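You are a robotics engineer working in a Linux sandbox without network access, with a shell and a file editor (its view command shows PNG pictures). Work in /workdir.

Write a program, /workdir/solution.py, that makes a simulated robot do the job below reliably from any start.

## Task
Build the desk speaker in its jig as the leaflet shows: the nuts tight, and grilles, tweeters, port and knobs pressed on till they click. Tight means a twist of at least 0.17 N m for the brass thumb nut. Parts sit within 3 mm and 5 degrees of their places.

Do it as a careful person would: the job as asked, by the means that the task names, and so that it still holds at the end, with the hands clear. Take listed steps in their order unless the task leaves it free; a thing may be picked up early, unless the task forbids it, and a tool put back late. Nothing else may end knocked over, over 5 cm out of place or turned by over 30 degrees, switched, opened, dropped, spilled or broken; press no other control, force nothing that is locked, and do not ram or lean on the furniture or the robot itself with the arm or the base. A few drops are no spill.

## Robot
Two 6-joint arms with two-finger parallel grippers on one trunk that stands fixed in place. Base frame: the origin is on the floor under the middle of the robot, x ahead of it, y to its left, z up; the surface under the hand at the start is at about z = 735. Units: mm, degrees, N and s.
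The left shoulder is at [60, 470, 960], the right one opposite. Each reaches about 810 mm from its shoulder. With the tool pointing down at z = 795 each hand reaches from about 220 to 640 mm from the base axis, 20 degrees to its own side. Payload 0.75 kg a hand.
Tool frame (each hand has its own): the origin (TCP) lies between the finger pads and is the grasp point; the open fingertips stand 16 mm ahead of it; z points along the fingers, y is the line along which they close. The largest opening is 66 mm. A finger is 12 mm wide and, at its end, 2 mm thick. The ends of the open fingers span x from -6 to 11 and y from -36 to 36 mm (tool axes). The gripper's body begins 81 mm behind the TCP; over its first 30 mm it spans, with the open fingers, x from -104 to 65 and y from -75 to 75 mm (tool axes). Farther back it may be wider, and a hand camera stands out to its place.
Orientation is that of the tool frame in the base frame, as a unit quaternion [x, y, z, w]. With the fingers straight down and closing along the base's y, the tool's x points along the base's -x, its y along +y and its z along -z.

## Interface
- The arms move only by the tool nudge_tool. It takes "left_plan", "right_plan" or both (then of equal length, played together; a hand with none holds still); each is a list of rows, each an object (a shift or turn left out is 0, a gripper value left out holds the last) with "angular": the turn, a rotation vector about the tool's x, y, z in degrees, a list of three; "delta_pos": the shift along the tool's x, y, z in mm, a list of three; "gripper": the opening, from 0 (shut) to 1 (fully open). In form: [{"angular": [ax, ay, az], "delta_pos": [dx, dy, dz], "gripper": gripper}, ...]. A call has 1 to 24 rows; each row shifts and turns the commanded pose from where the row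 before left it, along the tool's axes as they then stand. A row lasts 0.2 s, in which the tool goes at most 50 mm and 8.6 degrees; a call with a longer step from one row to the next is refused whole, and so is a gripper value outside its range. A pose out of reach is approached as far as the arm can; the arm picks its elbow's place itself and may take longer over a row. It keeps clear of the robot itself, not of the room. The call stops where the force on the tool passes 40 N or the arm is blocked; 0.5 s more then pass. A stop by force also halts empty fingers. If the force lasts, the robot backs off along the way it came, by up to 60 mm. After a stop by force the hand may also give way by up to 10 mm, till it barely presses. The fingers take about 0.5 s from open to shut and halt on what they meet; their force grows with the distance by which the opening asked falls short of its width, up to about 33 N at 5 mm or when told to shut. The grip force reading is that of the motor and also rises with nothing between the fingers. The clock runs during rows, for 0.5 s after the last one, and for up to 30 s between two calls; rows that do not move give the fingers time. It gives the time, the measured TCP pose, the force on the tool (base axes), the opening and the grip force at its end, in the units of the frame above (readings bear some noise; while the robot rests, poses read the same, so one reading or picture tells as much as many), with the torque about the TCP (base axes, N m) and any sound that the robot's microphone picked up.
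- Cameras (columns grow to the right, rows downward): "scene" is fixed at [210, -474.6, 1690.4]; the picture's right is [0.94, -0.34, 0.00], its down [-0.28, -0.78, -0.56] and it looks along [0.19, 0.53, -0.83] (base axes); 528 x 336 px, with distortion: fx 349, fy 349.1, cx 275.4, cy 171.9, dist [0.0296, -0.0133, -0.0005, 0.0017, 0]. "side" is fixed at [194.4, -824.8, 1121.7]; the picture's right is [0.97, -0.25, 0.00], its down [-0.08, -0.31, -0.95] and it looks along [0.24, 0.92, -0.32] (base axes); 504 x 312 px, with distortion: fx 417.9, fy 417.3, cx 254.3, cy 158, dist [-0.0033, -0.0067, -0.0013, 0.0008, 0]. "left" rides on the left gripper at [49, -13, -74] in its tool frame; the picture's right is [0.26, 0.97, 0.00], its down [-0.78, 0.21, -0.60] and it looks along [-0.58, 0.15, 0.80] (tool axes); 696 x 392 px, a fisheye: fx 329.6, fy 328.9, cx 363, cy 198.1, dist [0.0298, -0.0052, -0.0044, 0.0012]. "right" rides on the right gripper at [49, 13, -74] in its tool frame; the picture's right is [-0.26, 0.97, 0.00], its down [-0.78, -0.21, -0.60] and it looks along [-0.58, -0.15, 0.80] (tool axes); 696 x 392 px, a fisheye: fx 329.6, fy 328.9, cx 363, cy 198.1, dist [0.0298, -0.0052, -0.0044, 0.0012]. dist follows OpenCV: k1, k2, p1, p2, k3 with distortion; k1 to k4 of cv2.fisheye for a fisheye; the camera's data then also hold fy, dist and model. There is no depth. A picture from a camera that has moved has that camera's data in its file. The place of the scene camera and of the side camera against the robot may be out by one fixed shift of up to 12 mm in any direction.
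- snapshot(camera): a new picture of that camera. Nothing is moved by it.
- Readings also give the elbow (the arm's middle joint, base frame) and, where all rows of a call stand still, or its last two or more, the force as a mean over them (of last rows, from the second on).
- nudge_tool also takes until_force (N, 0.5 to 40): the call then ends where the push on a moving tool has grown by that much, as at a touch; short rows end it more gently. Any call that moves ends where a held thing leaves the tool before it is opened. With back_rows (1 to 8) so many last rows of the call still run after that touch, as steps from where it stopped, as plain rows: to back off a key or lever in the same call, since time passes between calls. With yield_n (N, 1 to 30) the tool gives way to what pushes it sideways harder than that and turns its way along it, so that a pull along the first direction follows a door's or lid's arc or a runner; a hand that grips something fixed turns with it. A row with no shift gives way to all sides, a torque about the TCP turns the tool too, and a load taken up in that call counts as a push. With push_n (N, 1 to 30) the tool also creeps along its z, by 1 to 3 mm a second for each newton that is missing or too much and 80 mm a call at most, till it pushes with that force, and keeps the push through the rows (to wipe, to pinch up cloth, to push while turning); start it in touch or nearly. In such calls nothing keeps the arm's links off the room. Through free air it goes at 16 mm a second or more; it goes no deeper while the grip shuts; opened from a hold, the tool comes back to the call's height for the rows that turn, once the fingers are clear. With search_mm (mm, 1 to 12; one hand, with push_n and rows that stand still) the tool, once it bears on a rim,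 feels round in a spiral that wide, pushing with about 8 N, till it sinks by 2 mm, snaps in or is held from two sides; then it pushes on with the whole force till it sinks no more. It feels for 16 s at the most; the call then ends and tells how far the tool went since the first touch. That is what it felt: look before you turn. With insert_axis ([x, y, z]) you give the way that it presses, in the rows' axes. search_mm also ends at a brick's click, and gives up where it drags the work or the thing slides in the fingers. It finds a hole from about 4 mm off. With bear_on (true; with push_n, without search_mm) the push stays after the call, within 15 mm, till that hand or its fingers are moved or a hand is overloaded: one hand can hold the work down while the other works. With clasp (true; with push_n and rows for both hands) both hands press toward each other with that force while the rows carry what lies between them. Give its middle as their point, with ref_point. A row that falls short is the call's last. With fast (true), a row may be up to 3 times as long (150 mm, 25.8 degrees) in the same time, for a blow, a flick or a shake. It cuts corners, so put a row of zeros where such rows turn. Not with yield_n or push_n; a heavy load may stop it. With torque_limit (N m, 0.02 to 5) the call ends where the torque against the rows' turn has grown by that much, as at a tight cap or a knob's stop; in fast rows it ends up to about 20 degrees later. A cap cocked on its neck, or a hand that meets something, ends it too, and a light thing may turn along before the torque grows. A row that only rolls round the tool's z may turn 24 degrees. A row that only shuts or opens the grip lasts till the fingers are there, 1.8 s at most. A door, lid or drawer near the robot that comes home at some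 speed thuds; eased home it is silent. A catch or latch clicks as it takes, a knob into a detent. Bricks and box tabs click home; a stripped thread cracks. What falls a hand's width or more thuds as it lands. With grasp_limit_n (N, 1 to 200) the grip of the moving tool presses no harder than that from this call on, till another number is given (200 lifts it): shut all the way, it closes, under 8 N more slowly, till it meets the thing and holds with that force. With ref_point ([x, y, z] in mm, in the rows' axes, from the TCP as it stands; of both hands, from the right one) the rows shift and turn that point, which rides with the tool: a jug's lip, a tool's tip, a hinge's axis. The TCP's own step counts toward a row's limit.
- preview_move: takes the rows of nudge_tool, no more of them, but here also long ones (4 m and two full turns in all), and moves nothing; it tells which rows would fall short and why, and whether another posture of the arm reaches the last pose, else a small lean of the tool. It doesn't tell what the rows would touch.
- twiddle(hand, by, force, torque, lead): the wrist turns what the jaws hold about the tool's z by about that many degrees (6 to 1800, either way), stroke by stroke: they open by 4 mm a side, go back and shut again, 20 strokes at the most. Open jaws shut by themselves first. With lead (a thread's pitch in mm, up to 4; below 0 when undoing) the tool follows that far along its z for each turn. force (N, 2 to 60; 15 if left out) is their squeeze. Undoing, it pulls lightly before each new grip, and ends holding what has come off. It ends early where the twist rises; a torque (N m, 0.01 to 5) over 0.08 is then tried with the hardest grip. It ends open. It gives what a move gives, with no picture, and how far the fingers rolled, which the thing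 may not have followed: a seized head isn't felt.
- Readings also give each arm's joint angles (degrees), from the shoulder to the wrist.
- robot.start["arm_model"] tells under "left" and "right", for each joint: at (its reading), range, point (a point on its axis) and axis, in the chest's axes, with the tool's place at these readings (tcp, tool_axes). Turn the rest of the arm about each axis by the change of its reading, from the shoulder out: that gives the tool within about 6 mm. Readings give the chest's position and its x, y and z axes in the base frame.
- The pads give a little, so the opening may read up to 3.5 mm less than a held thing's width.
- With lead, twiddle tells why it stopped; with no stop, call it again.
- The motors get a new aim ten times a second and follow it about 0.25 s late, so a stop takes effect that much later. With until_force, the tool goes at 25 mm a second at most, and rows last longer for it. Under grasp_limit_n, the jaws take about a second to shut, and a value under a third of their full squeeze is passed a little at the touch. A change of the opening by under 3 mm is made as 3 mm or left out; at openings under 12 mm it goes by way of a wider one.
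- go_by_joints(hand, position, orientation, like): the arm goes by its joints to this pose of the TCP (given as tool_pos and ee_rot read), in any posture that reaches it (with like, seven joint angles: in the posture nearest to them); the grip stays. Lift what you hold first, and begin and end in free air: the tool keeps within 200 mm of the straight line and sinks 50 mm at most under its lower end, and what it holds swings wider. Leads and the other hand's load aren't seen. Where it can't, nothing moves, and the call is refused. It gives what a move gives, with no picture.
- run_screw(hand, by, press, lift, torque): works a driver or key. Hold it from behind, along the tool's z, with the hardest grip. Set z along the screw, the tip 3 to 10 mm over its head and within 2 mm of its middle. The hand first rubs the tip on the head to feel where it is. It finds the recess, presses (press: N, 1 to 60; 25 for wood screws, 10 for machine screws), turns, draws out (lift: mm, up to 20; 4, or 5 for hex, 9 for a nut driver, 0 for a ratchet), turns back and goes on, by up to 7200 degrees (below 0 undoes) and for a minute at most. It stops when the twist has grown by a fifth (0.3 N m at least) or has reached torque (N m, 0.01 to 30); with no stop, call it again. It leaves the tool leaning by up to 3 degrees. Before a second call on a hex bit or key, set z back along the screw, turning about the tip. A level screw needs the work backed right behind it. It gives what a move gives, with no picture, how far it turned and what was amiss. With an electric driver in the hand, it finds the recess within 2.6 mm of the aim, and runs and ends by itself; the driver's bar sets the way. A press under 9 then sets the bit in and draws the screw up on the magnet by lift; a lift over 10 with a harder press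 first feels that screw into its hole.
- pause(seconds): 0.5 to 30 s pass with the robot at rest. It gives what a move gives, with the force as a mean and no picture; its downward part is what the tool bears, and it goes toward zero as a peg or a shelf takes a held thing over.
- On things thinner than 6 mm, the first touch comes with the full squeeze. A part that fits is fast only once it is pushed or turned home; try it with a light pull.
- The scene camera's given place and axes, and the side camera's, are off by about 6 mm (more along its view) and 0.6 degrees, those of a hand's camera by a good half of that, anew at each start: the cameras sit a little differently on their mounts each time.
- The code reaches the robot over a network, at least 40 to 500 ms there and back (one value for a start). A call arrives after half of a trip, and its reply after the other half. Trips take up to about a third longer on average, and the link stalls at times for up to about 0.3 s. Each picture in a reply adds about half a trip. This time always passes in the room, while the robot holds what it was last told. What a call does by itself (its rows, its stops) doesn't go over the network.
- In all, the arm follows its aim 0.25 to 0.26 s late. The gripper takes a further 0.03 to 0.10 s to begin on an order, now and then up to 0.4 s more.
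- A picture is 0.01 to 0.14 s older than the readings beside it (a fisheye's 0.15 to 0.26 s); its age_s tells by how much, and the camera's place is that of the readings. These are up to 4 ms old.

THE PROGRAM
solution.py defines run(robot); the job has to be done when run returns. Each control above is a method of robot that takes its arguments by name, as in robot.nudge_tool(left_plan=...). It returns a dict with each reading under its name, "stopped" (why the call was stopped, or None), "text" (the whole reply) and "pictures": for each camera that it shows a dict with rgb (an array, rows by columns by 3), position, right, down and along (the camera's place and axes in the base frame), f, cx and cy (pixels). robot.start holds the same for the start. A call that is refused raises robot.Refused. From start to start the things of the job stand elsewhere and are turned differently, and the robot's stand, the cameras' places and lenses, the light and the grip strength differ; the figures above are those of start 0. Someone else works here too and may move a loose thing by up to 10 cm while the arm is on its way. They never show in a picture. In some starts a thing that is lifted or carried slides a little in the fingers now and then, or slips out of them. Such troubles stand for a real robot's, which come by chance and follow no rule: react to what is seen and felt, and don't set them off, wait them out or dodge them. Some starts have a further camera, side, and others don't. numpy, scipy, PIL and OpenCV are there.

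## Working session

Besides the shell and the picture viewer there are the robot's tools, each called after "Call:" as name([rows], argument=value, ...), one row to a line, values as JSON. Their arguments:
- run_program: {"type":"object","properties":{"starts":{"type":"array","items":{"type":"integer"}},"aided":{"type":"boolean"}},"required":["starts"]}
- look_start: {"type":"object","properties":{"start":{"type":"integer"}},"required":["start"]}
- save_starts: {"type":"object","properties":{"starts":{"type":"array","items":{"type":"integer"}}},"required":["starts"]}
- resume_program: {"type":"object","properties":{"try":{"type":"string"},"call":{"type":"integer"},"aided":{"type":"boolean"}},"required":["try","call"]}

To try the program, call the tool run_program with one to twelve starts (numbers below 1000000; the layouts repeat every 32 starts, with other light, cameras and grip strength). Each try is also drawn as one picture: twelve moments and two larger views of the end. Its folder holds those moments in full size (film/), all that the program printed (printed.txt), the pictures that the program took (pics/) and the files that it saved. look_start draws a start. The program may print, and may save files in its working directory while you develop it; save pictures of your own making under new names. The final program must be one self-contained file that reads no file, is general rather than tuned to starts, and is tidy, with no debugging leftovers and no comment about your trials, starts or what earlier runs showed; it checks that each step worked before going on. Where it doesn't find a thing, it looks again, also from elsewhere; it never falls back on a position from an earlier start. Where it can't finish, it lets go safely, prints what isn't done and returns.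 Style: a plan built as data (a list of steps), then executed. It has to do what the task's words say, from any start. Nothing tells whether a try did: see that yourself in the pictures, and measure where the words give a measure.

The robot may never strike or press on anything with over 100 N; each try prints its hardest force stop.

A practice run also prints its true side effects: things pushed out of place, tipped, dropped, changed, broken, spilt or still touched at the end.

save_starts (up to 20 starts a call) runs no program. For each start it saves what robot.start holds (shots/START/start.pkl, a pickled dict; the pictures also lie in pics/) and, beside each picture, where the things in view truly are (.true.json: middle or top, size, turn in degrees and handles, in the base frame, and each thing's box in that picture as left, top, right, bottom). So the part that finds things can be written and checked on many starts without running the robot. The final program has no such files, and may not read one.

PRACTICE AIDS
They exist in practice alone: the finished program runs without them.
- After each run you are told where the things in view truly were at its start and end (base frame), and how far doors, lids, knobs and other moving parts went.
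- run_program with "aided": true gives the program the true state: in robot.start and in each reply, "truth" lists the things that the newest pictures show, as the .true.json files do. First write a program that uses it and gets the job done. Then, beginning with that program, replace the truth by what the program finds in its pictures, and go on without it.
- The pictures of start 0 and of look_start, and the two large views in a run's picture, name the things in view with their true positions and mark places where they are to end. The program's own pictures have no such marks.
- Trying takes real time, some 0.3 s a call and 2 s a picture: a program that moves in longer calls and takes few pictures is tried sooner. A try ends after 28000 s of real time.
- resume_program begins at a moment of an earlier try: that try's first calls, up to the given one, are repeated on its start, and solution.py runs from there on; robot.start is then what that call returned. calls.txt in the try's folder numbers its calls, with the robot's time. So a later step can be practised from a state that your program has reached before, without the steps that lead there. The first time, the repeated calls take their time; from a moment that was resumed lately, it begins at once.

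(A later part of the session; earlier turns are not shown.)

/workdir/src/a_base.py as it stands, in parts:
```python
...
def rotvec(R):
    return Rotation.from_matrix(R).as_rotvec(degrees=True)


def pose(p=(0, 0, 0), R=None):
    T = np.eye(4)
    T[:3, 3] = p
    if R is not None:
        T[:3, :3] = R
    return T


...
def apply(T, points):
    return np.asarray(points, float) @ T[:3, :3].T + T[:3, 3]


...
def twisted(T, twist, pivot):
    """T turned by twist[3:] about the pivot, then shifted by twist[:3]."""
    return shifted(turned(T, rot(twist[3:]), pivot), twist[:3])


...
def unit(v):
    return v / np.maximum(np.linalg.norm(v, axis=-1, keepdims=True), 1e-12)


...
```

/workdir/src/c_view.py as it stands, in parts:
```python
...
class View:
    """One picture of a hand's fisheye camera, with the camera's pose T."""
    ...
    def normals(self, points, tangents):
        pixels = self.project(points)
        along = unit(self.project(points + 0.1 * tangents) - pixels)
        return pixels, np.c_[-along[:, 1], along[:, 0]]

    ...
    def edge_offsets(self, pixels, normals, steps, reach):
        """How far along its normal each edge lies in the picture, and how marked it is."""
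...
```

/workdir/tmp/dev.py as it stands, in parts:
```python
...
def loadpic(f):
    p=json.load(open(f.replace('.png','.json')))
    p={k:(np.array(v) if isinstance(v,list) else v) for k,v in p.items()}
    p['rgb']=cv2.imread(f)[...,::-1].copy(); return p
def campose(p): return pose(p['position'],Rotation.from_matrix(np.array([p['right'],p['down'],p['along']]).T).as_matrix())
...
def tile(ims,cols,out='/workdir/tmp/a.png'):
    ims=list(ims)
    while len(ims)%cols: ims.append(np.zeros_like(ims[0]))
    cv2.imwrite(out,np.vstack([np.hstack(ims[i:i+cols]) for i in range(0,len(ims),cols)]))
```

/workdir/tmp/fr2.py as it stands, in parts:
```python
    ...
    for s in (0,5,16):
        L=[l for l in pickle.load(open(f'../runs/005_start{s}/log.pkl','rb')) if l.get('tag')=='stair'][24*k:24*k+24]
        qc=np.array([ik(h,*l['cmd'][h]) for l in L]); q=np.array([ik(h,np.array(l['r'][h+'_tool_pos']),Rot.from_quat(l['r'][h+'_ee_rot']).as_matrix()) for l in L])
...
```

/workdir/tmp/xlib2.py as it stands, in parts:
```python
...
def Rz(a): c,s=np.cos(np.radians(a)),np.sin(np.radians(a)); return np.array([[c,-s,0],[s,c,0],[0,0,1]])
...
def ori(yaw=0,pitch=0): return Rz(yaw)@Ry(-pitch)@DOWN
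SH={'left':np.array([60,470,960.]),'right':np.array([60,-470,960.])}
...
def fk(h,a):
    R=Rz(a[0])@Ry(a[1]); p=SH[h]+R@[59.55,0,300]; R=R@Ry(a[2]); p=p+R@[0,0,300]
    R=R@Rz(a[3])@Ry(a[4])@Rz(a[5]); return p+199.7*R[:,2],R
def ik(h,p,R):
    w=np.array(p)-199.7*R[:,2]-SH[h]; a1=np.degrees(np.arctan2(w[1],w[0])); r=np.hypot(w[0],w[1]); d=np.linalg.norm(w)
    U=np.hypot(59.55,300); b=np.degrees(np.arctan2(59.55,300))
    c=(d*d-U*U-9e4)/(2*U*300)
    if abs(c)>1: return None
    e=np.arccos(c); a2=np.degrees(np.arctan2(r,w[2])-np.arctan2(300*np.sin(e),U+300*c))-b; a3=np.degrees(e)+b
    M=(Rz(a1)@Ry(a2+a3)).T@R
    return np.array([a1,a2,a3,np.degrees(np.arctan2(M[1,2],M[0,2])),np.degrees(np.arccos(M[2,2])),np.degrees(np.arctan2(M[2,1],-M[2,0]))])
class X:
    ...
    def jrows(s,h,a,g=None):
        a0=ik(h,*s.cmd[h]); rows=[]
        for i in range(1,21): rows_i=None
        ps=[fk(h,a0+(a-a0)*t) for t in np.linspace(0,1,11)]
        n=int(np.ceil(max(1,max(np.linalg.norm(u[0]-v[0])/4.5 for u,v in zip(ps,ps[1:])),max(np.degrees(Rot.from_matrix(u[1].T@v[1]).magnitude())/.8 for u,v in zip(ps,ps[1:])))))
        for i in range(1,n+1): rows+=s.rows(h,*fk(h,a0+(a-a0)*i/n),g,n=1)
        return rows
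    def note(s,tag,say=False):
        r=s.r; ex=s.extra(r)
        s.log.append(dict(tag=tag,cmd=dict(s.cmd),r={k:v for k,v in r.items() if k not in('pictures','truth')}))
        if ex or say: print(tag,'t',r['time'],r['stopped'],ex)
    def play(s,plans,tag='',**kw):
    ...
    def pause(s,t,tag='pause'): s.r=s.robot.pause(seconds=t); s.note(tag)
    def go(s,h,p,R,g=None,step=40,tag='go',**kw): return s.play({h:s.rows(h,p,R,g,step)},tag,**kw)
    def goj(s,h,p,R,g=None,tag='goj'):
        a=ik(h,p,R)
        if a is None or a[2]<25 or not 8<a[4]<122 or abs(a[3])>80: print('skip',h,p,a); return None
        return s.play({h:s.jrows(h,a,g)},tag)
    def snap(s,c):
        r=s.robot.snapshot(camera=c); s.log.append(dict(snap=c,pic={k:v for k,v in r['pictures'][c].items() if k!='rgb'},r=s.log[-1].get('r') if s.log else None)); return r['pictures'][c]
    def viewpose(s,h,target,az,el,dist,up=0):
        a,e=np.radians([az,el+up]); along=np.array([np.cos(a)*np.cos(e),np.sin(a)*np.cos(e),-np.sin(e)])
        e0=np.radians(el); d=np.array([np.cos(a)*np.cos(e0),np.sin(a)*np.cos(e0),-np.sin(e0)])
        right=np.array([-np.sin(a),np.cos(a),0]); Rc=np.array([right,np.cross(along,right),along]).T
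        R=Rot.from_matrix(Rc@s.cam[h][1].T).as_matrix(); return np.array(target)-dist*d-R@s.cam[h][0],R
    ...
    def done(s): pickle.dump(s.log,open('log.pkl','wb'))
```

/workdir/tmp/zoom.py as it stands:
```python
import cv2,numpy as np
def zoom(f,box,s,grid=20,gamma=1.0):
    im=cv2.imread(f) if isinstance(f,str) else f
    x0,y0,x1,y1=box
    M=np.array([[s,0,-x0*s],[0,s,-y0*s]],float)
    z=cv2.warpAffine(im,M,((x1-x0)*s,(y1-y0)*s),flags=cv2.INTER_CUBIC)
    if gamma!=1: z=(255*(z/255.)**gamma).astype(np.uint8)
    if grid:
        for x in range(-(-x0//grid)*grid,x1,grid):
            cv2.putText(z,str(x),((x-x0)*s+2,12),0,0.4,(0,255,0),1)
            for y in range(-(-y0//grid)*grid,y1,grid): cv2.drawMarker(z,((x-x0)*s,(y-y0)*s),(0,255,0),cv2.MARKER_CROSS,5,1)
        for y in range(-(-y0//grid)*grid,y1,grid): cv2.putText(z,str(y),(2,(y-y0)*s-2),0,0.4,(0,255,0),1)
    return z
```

```bash
cd /workdir/tmp; cat > f1.py <<'E'
from dev import *
from zoom import zoom
out=[];mounts={}
for h in ('left','right'):
    ims=[];M=[]
    for s in range(32):
        r=pickle.load(open(f'../shots/{s}/start.pkl','rb')); p=r['pictures'][h]; ims.append(p['rgb'])
        T=pose(r[h+'_tool_pos'],Rotation.from_quat(r[h+'_ee_rot']).as_matrix()); m=inv(T)@campose(p); M.append(np.r_[m[:3,3],rotvec(m[:3,:3])])
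    print(np.mean(M,0),np.std(M,0),p['f'],p['fy'],p['cx'],p['cy'],p['dist'])
    med=np.median(np.array(ims),0).astype(np.uint8)[...,::-1]; cv2.imwrite(f'med_{h}.png',med)
    out.append(zoom(med,(0,60,696,392),2,40,.5))
tile(out,1)
E
python f1.py; grep -m3 -n "" ../runs/005_start0/printed.txt; sed -n 3,6p ../runs/005_start0/printed.txt
```

```text
[ 48.57 -12.87 -74.68 -31.14 -23.92  72.4 ] [0.59 0.66 0.36 0.06 0.06 0.05] 329.6 328.9 363.0 198.1 [ 0.03 -0.01 -0.    0.  ]
[ 48.63  12.85 -73.81 -25.65 -33.36 100.8 ] [0.9  0.84 0.19 0.07 0.08 0.06] 329.6 328.9 363.0 198.1 [ 0.03 -0.01 -0.    0.  ]
1:wall 1798272628.9979253
2:800 0 580 every row is in reach
3:800 0 590 every row is in reach
800 0 590 every row is in reach
800 0 596 every row is in reach
800 0 600 every row is in reach
800 0 604 every row is in reach
```

View /workdir/tmp/a.png

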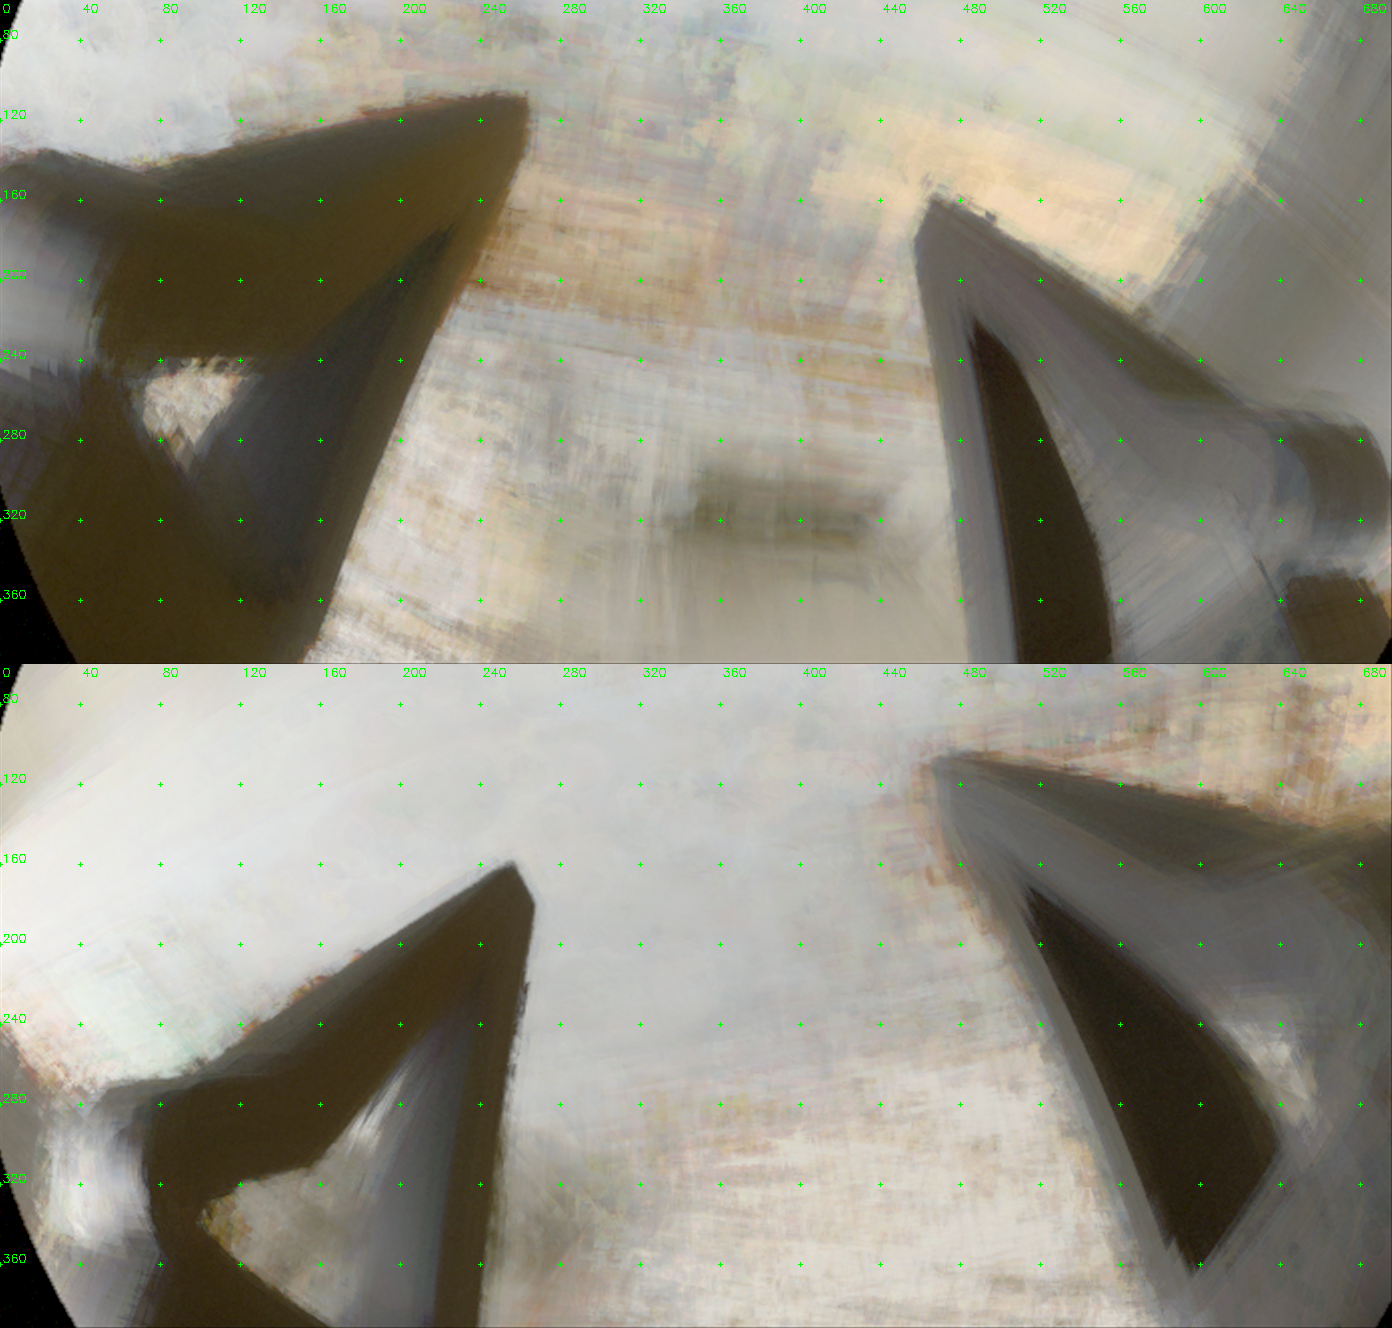

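```bash
cd /workdir/tmp; cat > f2.py <<'E'
from dev import *
from scipy.optimize import least_squares
def mount(h):
    s=1 if h=='right' else -1
    return pose((48.6,s*12.85,-74.25),rot([-25.65,-33.36,100.8]) if s>0 else rot([-31.14,-23.92,72.4]))
print(mount('left')[:3,:3].T.round(4),mount('right')[:3,:3].T.round(4))
V=[]
for h in ('left','right'):
    for s in range(32):
        r=pickle.load(open(f'../shots/{s}/start.pkl','rb')); p=r['pictures'][h]
        T=pose(r[h+'_tool_pos'],Rotation.from_quat(r[h+'_ee_rot']).as_matrix())
        v=View(p,mount(h)); v.free[3:-3,3:-3]=1; V.append(dict(v=v,h=h,s=s,w=66,tw=np.zeros(6),given=(inv(T)@campose(p))[:3,3]-mount(h)[:3,3]))
d=dict(x1=-4.5,x2=-12,x3=5.5,zt=16,t0=1.7,x4=20,t1=17.5)
def lines(d,w):
    P=[];Tn=[];N=[]
    for s in(-1,1):
        a,b,c,e=[np.array([x,s*(w/2+t),z]) for x,t,z in((d['x2'],0,-45),(d['x1'],0,d['zt']),(d['x3'],d['t0'],d['zt']),(d['x4'],d['t1'],-38))]
        b2=np.array([d['x3'],s*w/2,d['zt']])
        for p,q,n in((a,b,18),(b,b2,5),(c,e,22)):
            u=np.linspace(.15,.85,n)[:,None] if n==5 else np.linspace(.04,.96,n)[:,None]
            P.append(p+u*(q-p));Tn.append(np.tile(-s*unit(q-p),(n,1)))
    return np.vstack(P),np.vstack(Tn)
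keys=list(d)
def proj(o,d,tw):
    P,Tn=lines(d,o['w']); T=twisted(np.eye(4),tw,o['v'].eye); return o['v'].normals(apply(T,P),Tn@T[:3,:3].T)
for it,reach in enumerate((14,10,6,4,3,2,2)):
    H=np.zeros((len(keys),)*2);g=np.zeros(len(keys));keep=[]
    for o in V:
        px,n=proj(o,d,o['tw']); off,m=o['v'].edge_offsets(px,n,np.full((len(px),3),.577),reach)
        Jt=np.stack([((proj(o,d,o['tw']+.01*e)[0]-px)*n).sum(1)*100 for e in np.eye(6)],1)
        Jd=np.stack([((proj(o,{**d,k:d[k]+.01},o['tw'])[0]-px)*n).sum(1)*100 for k in keys],1)
        S=np.diag(1/np.square([2,2,2,.35,.35,.35])); ch=np.zeros(6)
        for sc in np.geomspace(reach,max(.6,reach/5),6):
            w=np.clip((m-.012)/.04,0,1)/(1+((off-Jt@ch)/sc)**2)**2
            A=np.linalg.inv(Jt.T@(Jt*w[:,None])+S); ch=A@(Jt.T@(w*off)-S@o['tw'])
        o['tw']=o['tw']+ch; res=off-Jt@ch; o['share']=np.mean((np.abs(res)<1)&(m>.02)); o['res']=res
        B=Jd.T@(Jt*w[:,None]); H+=Jd.T@(Jd*w[:,None])-B@A@B.T; g+=Jd.T@(w*res); keep.append((o,A@B.T))
    if it>0:
        dd=np.linalg.solve(H+np.eye(len(keys))*.01,g)
        for k,x in zip(keys,dd): d[k]+=x
        for o,K in keep: o['tw']=o['tw']-K@dd
    print(reach,{k:round(v,2) for k,v in d.items()},np.mean([o['share'] for o in V]).round(2),min(o['share'] for o in V))
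tw=np.array([o['tw'] for o in V]); G=np.array([o['given'] for o in V])
for sl in (slice(0,32),slice(32,64)): print(tw[sl].mean(0),tw[sl].std(0),[np.corrcoef(tw[sl,i],G[sl,i])[0,1].round(2) for i in range(3)])
print(np.median([o['res'] for o in V[:32]],0).round(1))
ims=[]
for o in sorted(V,key=lambda o:o['share'])[:3]+[V[0]]:
    im=cv2.resize((255*(o['v'].image[...,::-1]/255)**.6).astype(np.uint8),None,fx=1,fy=1)
    for p in proj(o,d,o['tw'])[0]: cv2.circle(im,tuple(np.rint(p).astype(int)),1,(0,255,0),-1)
    ims.append(im)
tile(ims,2)
E
python f2.py
```

```text
[[ 0.26  0.97 -0.  ]
 [-0.78  0.21 -0.6 ]
 [-0.58  0.15  0.8 ]] [[-0.26  0.97  0.  ]
 [-0.78 -0.21 -0.6 ]
 [-0.58 -0.15  0.8 ]]
14 {'x1': -4.5, 'x2': -12, 'x3': 5.5, 'zt': 16, 't0': 1.7, 'x4': 20, 't1': 17.5} 0.51 0.08888888888888889
10 {'x1': np.float64(-1.77), 'x2': np.float64(-11.66), 'x3': np.float64(9.47), 'zt': np.float64(16.18), 't0': np.float64(-3.02), 'x4': np.float64(23.42), 't1': np.float64(10.17)} 0.61 0.12222222222222222
6 {'x1': np.float64(-1.44), 'x2': np.float64(-11.74), 'x3': np.float64(9.93), 'zt': np.float64(16.18), 't0': np.float64(-3.76), 'x4': np.float64(23.74), 't1': np.float64(9.92)} 0.7 0.16666666666666666
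4 {'x1': np.float64(-1.14), 'x2': np.float64(-11.8), 'x3': np.float64(10.27), 'zt': np.float64(15.89), 't0': np.float64(-4.34), 'x4': np.float64(23.71), 't1': np.float64(10.29)} 0.71 0.17777777777777778
3 {'x1': np.float64(-0.87), 'x2': np.float64(-12.09), 'x3': np.float64(10.37), 'zt': np.float64(15.59), 't0': np.float64(-4.33), 'x4': np.float64(23.27), 't1': np.float64(11.77)} 0.67 0.17777777777777778
2 {'x1': np.float64(-0.77), 'x2': np.float64(-12.53), 'x3': np.float64(10.13), 'zt': np.float64(15.39), 't0': np.float64(-3.41), 'x4': np.float64(22.55), 't1': np.float64(14.08)} 0.67 0.2222222222222222
2 {'x1': np.float64(-0.76), 'x2': np.float64(-12.87), 'x3': np.float64(9.87), 'zt': np.float64(15.21), 't0': np.float64(-2.38), 'x4': np.float64(21.92), 't1': np.float64(16.1)} 0.69 0.23333333333333334
[ 0.07 -0.39  0.22 -0.27 -0.04  0.13] [1.88 1.28 2.69 0.25 0.2  0.29] [np.float64(0.18), np.float64(-0.07), np.float64(0.36)]
[-0.07  0.76 -0.22  0.31  0.04 -0.25] [1.55 1.59 1.99 0.22 0.19 0.32] [np.float64(-0.01), np.float64(0.03), np.float64(-0.14)]
[-1.3 -1.1 -0.7 -2.4 -2.1 -2.  -2.4 -2.2 -1.7 -1.3 -0.8 -0.4 -0.2  0.2  0.3  0.5  0.9  1.1  0.2  0.1  0.3  0.2 -0.1 -1.2 -1.4 -0.7  0.   0.1 -0.   0.  -0.   0.   0.1  0.1 -0.1  0.1  0.   0.1  0.
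  0.   0.   0.  -0.1  0.  -0.   0.2  0.2  0.2  0.1  0.1  0.2  0.1  0.1  0.1  0.  -0.  -0.  -0.  -0.1 -0.  -0.1 -0.1 -0.1 -0.4 -0.4 -0.4 -0.4 -0.5 -1.6 -0.7 -0.1 -0.1 -0.  -0.1  0.1 -0.1 -0.  -0.
 -0.  -0.  -0.  -0.  -0.   0.   0.1  0.1  0.1  0.1  0.1  0.1]
```

View /workdir/tmp/a.png

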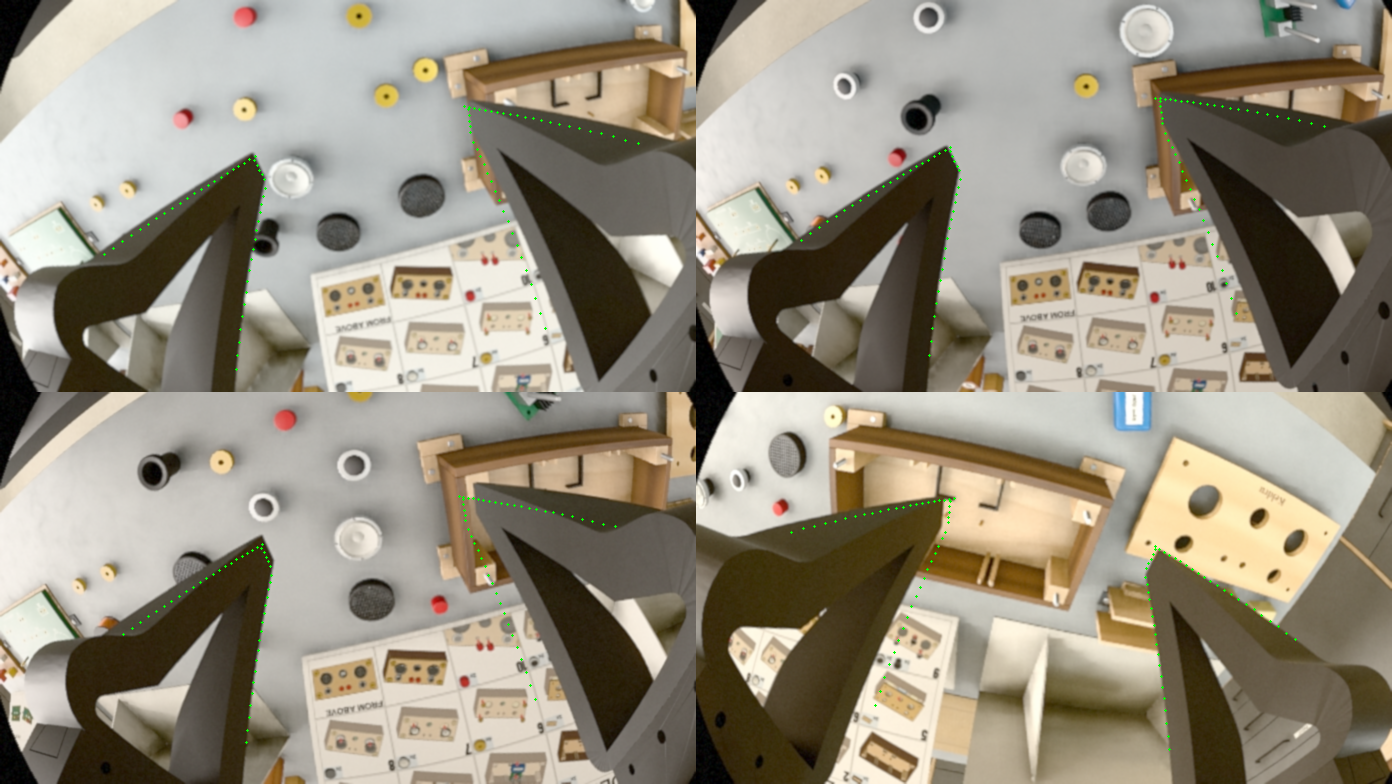

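```bash
cd /workdir/tmp; cat > f2.py <<'E'
from dev import *
def mount(h):
    s=1 if h=='right' else -1
    return pose((48.6,s*12.85,-74.25),rot([-25.65,-33.36,100.8]) if s>0 else rot([-31.14,-23.92,72.4]))
V=[]
def mk(p,h):
    v=View(p,mount(h)); v.free[3:-3,3:-3]=1; return v
for h in ('left','right'):
    for s in range(32):
        r=pickle.load(open(f'../shots/{s}/start.pkl','rb')); o=dict(vs=[(mk(r['pictures'][h],h),66)],h=h,s=s,tw=np.zeros(6)); V.append(o)
        if s in(0,5,16):
            L=pickle.load(open(f'../runs/005_start{s}/log.pkl','rb')); ws=[e['r'][h+'_width'] for e in L if e.get('snap')==h]
            for f,w in zip(sorted(glob.glob(f'../runs/005_start{s}/pics/*_{h}.png'))[1:],ws):
                if w<60: o['vs'].append((mk(loadpic(f),h),w)); print(w,end=' ')
d=dict(x1=-3,x2=-10,x3=7,zt=16,t0=1.7,x4=20,t1=17.5,t2=2,ti=0)
def lines(d,w):
    P=[];Tn=[];N=[]
    for s in(-1,1):
        a,b,c,e=[np.array([x,s*(w/2+t),z]) for x,t,z in((d['x2'],d['t2'],-45),(d['x1'],d['ti'],d['zt']),(d['x3'],d['t0'],d['zt']),(d['x4'],d['t1'],-38))]
        b2=np.array([d['x3'],s*(w/2+d['ti']),d['zt']])
        for p,q,n in((a,b,18),(b,b2,5),(c,e,22)):
            u=np.linspace(.15,.85,n)[:,None] if n==5 else np.linspace(.04,.96,n)[:,None]
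            P.append(p+u*(q-p));Tn.append(np.tile(-s*unit(q-p),(n,1)))
    return np.vstack(P),np.vstack(Tn)
keys=list(d)
def proj(v,w,d,tw):
    P,Tn=lines(d,w); T=twisted(np.eye(4),tw,v.eye); return v.normals(apply(T,P),Tn@T[:3,:3].T)
for it,reach in enumerate((20,20,14,10,8,6,4,3,2,2,2)):
    H=np.zeros((len(keys),)*2);g=np.zeros(len(keys));keep=[]
    for o in V:
        Q=[]
        for v,w in o['vs']:
            px,n=proj(v,w,d,o['tw']); off,m=v.edge_offsets(px,n,np.full((len(px),3),.577),reach)
            if w<25: m[:23]=0; m[45:68]=0
            Q.append(np.c_[off,m,np.stack([((proj(v,w,d,o['tw']+.01*e)[0]-px)*n).sum(1)*100 for e in np.eye(6)]+[((proj(v,w,{**d,k:d[k]+.01},o['tw'])[0]-px)*n).sum(1)*100 for k in keys],1)])
        Q=np.vstack(Q); off,m,Jt,Jd=Q[:,0],Q[:,1],Q[:,2:8],Q[:,8:]
        S=np.diag(1/np.square([2,2,2,.35,.35,.35]))*4; ch=np.zeros(6)
        for sc in np.geomspace(reach,max(.6,reach/3),6):
            w=np.clip((m-.012)/.04,0,1)/(1+((off-Jt@ch)/sc)**2)**2/max(1,reach/3)**2
            A=np.linalg.inv(Jt.T@(Jt*w[:,None])+S); ch=A@(Jt.T@(w*off)-S@o['tw'])
        o['tw']=o['tw']+ch; res=off-Jt@ch; o['share']=np.mean(((np.abs(res)<1)&(m>.02))[:90]); o['res']=res
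        B=Jd.T@(Jt*w[:,None]); H+=Jd.T@(Jd*w[:,None])-B@A@B.T; g+=Jd.T@(w*res); keep.append((o,A@B.T))
    dd=np.linalg.solve(H+np.eye(len(keys))*1,g)
    for k,x in zip(keys,dd): d[k]+=x
    for o,K in keep: o['tw']=o['tw']-K@dd
    print(reach,{k:float(round(v,2)) for k,v in d.items()},np.mean([o['share'] for o in V]).round(2),min(o['share'] for o in V))
tw=np.array([o['tw'] for o in V])
for sl in (slice(0,32),slice(32,64)): print(tw[sl].mean(0),tw[sl].std(0),np.abs(tw[sl]).max(0))
print(np.median([o['res'][:90] for o in V[:32]],0).round(1))
ims=[]
for o,k in [(o,0) for o in sorted(V,key=lambda o:o['share'])[:2]]+[(V[0],1),(V[0],-1)]:
    v,w=o['vs'][k]; im=(255*(v.image[...,::-1]/255)**.6).astype(np.uint8)
    for p in proj(v,w,d,o['tw'])[0]: cv2.circle(im,tuple(np.rint(p).astype(int)),1,(0,255,0),-1)
    ims.append(im)
tile(ims,2)
E
python f2.py
```

```text
40.0 20.0 0.0 40.0 20.0 0.0 40.1 19.9 0.0 40.0 40.0 0.0 40.1 19.9 0.0 20 {'x1': -2.85, 'x2': -10.5, 'x3': 7.84, 'zt': 16.57, 't0': 1.79, 'x4': 20.59, 't1': 19.26, 't2': 2.24, 'ti': 0.45} 0.26 0.022222222222222223
20 {'x1': -2.42, 'x2': -12.36, 'x3': 8.54, 'zt': 16.21, 't0': 1.23, 'x4': 20.67, 't1': 20.57, 't2': 2.68, 'ti': 0.47} 0.35 0.011111111111111112
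14 {'x1': -1.5, 'x2': -15.77, 'x3': 9.23, 'zt': 15.33, 't0': 0.39, 'x4': 20.49, 't1': 21.59, 't2': 3.6, 'ti': 0.21} 0.5 0.05555555555555555
10 {'x1': -0.83, 'x2': -19.13, 'x3': 9.58, 'zt': 14.72, 't0': 0.01, 'x4': 20.29, 't1': 22.27, 't2': 4.68, 'ti': -0.02} 0.62 0.12222222222222222
8 {'x1': -0.54, 'x2': -20.97, 'x3': 9.69, 'zt': 14.38, 't0': 0.05, 'x4': 20.18, 't1': 22.65, 't2': 5.34, 'ti': -0.11} 0.73 0.25555555555555554
6 {'x1': -0.55, 'x2': -21.52, 'x3': 9.68, 'zt': 14.33, 't0': 0.18, 'x4': 20.12, 't1': 22.83, 't2': 5.55, 'ti': -0.09} 0.84 0.32222222222222224
4 {'x1': -0.57, 'x2': -21.58, 'x3': 9.65, 'zt': 14.31, 't0': 0.32, 'x4': 20.1, 't1': 22.88, 't2': 5.56, 'ti': -0.09} 0.89 0.5444444444444444
3 {'x1': -0.58, 'x2': -21.57, 'x3': 9.61, 'zt': 14.28, 't0': 0.44, 'x4': 20.1, 't1': 22.86, 't2': 5.55, 'ti': -0.09} 0.89 0.5888888888888889
2 {'x1': -0.55, 'x2': -21.51, 'x3': 9.58, 'zt': 14.26, 't0': 0.6, 'x4': 20.12, 't1': 22.83, 't2': 5.51, 'ti': -0.11} 0.88 0.5666666666666667
2 {'x1': -0.54, 'x2': -21.52, 'x3': 9.54, 'zt': 14.24, 't0': 0.76, 'x4': 20.11, 't1': 22.86, 't2': 5.5, 'ti': -0.13} 0.89 0.5666666666666667
2 {'x1': -0.51, 'x2': -21.51, 'x3': 9.48, 'zt': 14.22, 't0': 0.98, 'x4': 20.1, 't1': 22.88, 't2': 5.48, 'ti': -0.16} 0.89 0.5666666666666667
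[ 0.01 -0.05  0.21  0.06 -0.02 -0.02] [2.29 1.69 2.01 0.14 0.1  0.2 ] [5.32 3.57 4.37 0.34 0.26 0.49]
[-0.01  0.69 -0.21  0.04  0.02 -0.09] [2.28 1.72 1.94 0.13 0.11 0.22] [5.9  5.14 4.79 0.35 0.26 0.57]
[ 0.1  0.1  0.   0.1  0.   0.1  0.   0.1  0.1  0.1  0.   0.1  0.1  0.   0.   0.1  0.   0.  -0.  -0.1 -0.1 -0.2 -0.3  0.1  0.1  0.1  0.1  0.   0.2 -0.   0.   0.1  0.1  0.1  0.  -0.1  0.  -0.1  0.1
 -0.1 -0.  -0.  -0.1 -0.3 -0.5 -0.1 -0.1 -0.1 -0.  -0.1 -0.   0.   0.  -0.1 -0.1  0.   0.  -0.   0.  -0.   0.1  0.1  0.1  0.   0.1  0.   0.   0.  -0.3 -0.2 -0.2 -0.2 -0.1 -0.1 -0.2 -0.1 -0.1 -0.1
 -0.1  0.  -0.1 -0.   0.1  0.1  0.2  0.2  0.2  0.1  0.1 -0.1]
```

View /workdir/tmp/a.png

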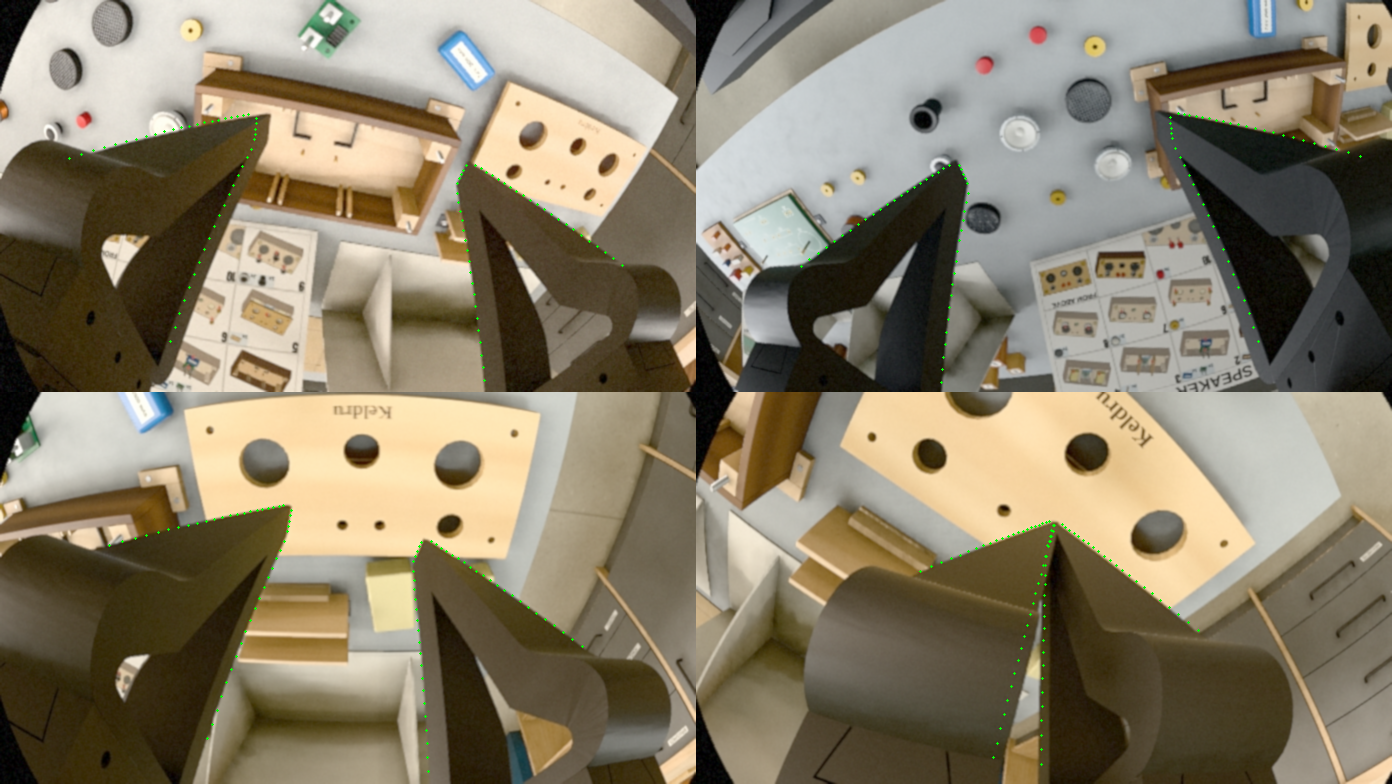

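```bash
cd /workdir; cat tmp/xlib2.py | sed 's/a\[2\]<25/a[2]<20/' > solution.py; cat >> solution.py <<'E'
def run(robot):
    x=X(robot)
    B=np.array([t for t in robot.start['truth'] if t['name']=='front baffle'][0]['centre']); C=B+[70,-328,20]
    SGN={'left':1,'right':-1}
    def both(f,tag): x.play({h:x.jrows(h,f(h))+[{},{}] for h in SH},tag)
    def mir(h,P,yaw,pit): return ik(h,np.array(P)*[1,SGN[h],1],ori(yaw*SGN[h],pit))
    try:
        both(lambda h:mir(h,(330,400,1050),0,0),'home')
        for h in SH:
            p,R=x.cmd[h]; x.r=robot.go_by_joints(hand=h,position=list(p),orientation=list(Rot.from_matrix(R).as_quat()),like=x.r[h+'_joint angles']); x.note('reset',B[1]>450)
        x.pause(.5); x.snap('left'); x.snap('right')
        both(lambda h:mir(h,(430,400,1050),0,25),'sv'); x.snap('left'); x.snap('right')
        for h in SH:
            for P,yaw,pit in (((330,120,1050),0,0),((440,130,1050),0,25),((400,200,980),-60,10)):
                x.goj(h,*fk(h,mir(h,P,yaw,pit))); x.pause(.5); x.snap(h)
            x.goj(h,*fk(h,mir(h,(330,400,1000),0,0)))
        if B[1]>450 and B[0]==410:
            x.goj('right',[500,-230,1000],ori(0,50))
            for tgt,az,el,d in (((794,-228,921),15,5,125),((794,-228,921),20,8,110),((685,-228,785),15,35,130)):
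                p,R=x.viewpose('right',tgt,az,el,d+70,up=-15); x.goj('right',p,R)
                if x.goj('right',*x.viewpose('right',tgt,az,el,d,up=-15)): x.pause(.5); x.snap('right')
                x.goj('right',p,R)
            x.goj('right',[450,-300,1000],ori(0,20)); x.goj('right',*fk('right',mir('right',(330,400,1000),0,0)))
        rng=np.random.default_rng(int(B[0]*7+B[1]))
        for d,az in zip((300,380,450,510,550,575,590),rng.uniform(-25,5,7)):
            pit=rng.uniform(0,35) if d>400 else 0; R=ori(az+rng.uniform(-50,50),pit); z=890; wz=z-199.7*R[2,2]-960
            p=SH['left']+Rz(az)@[np.sqrt(d*d-wz*wz),0,wz]+199.7*R[:,2]
            if p[0]>610: continue
            a={'left':ik('left',p,R),'right':ik('right',p*[1,-1,1],np.diag([1,-1,1])@R@np.diag([1,-1,1]))}
            both(lambda h:a[h],'arrive')
            for k in range(2):
                s=np.array([1,1,-1,1,1,1])*rng.choice([-1,1],6)*1.6; s[1:3]=np.array([1.8,-1.5 if k else 1.5])
                for sg in (1,-1,1) if k==0 else (-1,1):
                    for h in SH: pass
                    x.play({h:sum((x.jrows(h,ik(h,*x.cmd[h])*(1-f)+f*(a[h]+sg*s)) for f in (.4,.6,.75,1)),[])+[{}] for h in SH},'edge')
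        both(lambda h:mir(h,(330,400,1000),0,0),'home')
        h='left'
        for pit in (0,28):
            P=B+[25,-40,5+14]; R=ori(0,pit)
            x.goj(h,P+[0,0,90],R,0); x.go(h,P+[0,0,25],R,step=15); x.pause(.5); x.snap(h)
            for k in range(14):
                x.go(h,P+[0,0,20-4*k],R,step=2,tag='press'); r=x.r
                if k%2: x.pause(.5,'hold'); x.snap(h)
                if r['stopped'] or r['left_force'][2]>24: break
            x.go(h,P+[0,0,90],R,step=15)
    finally: x.done()
E
```

```text
(no output)
```

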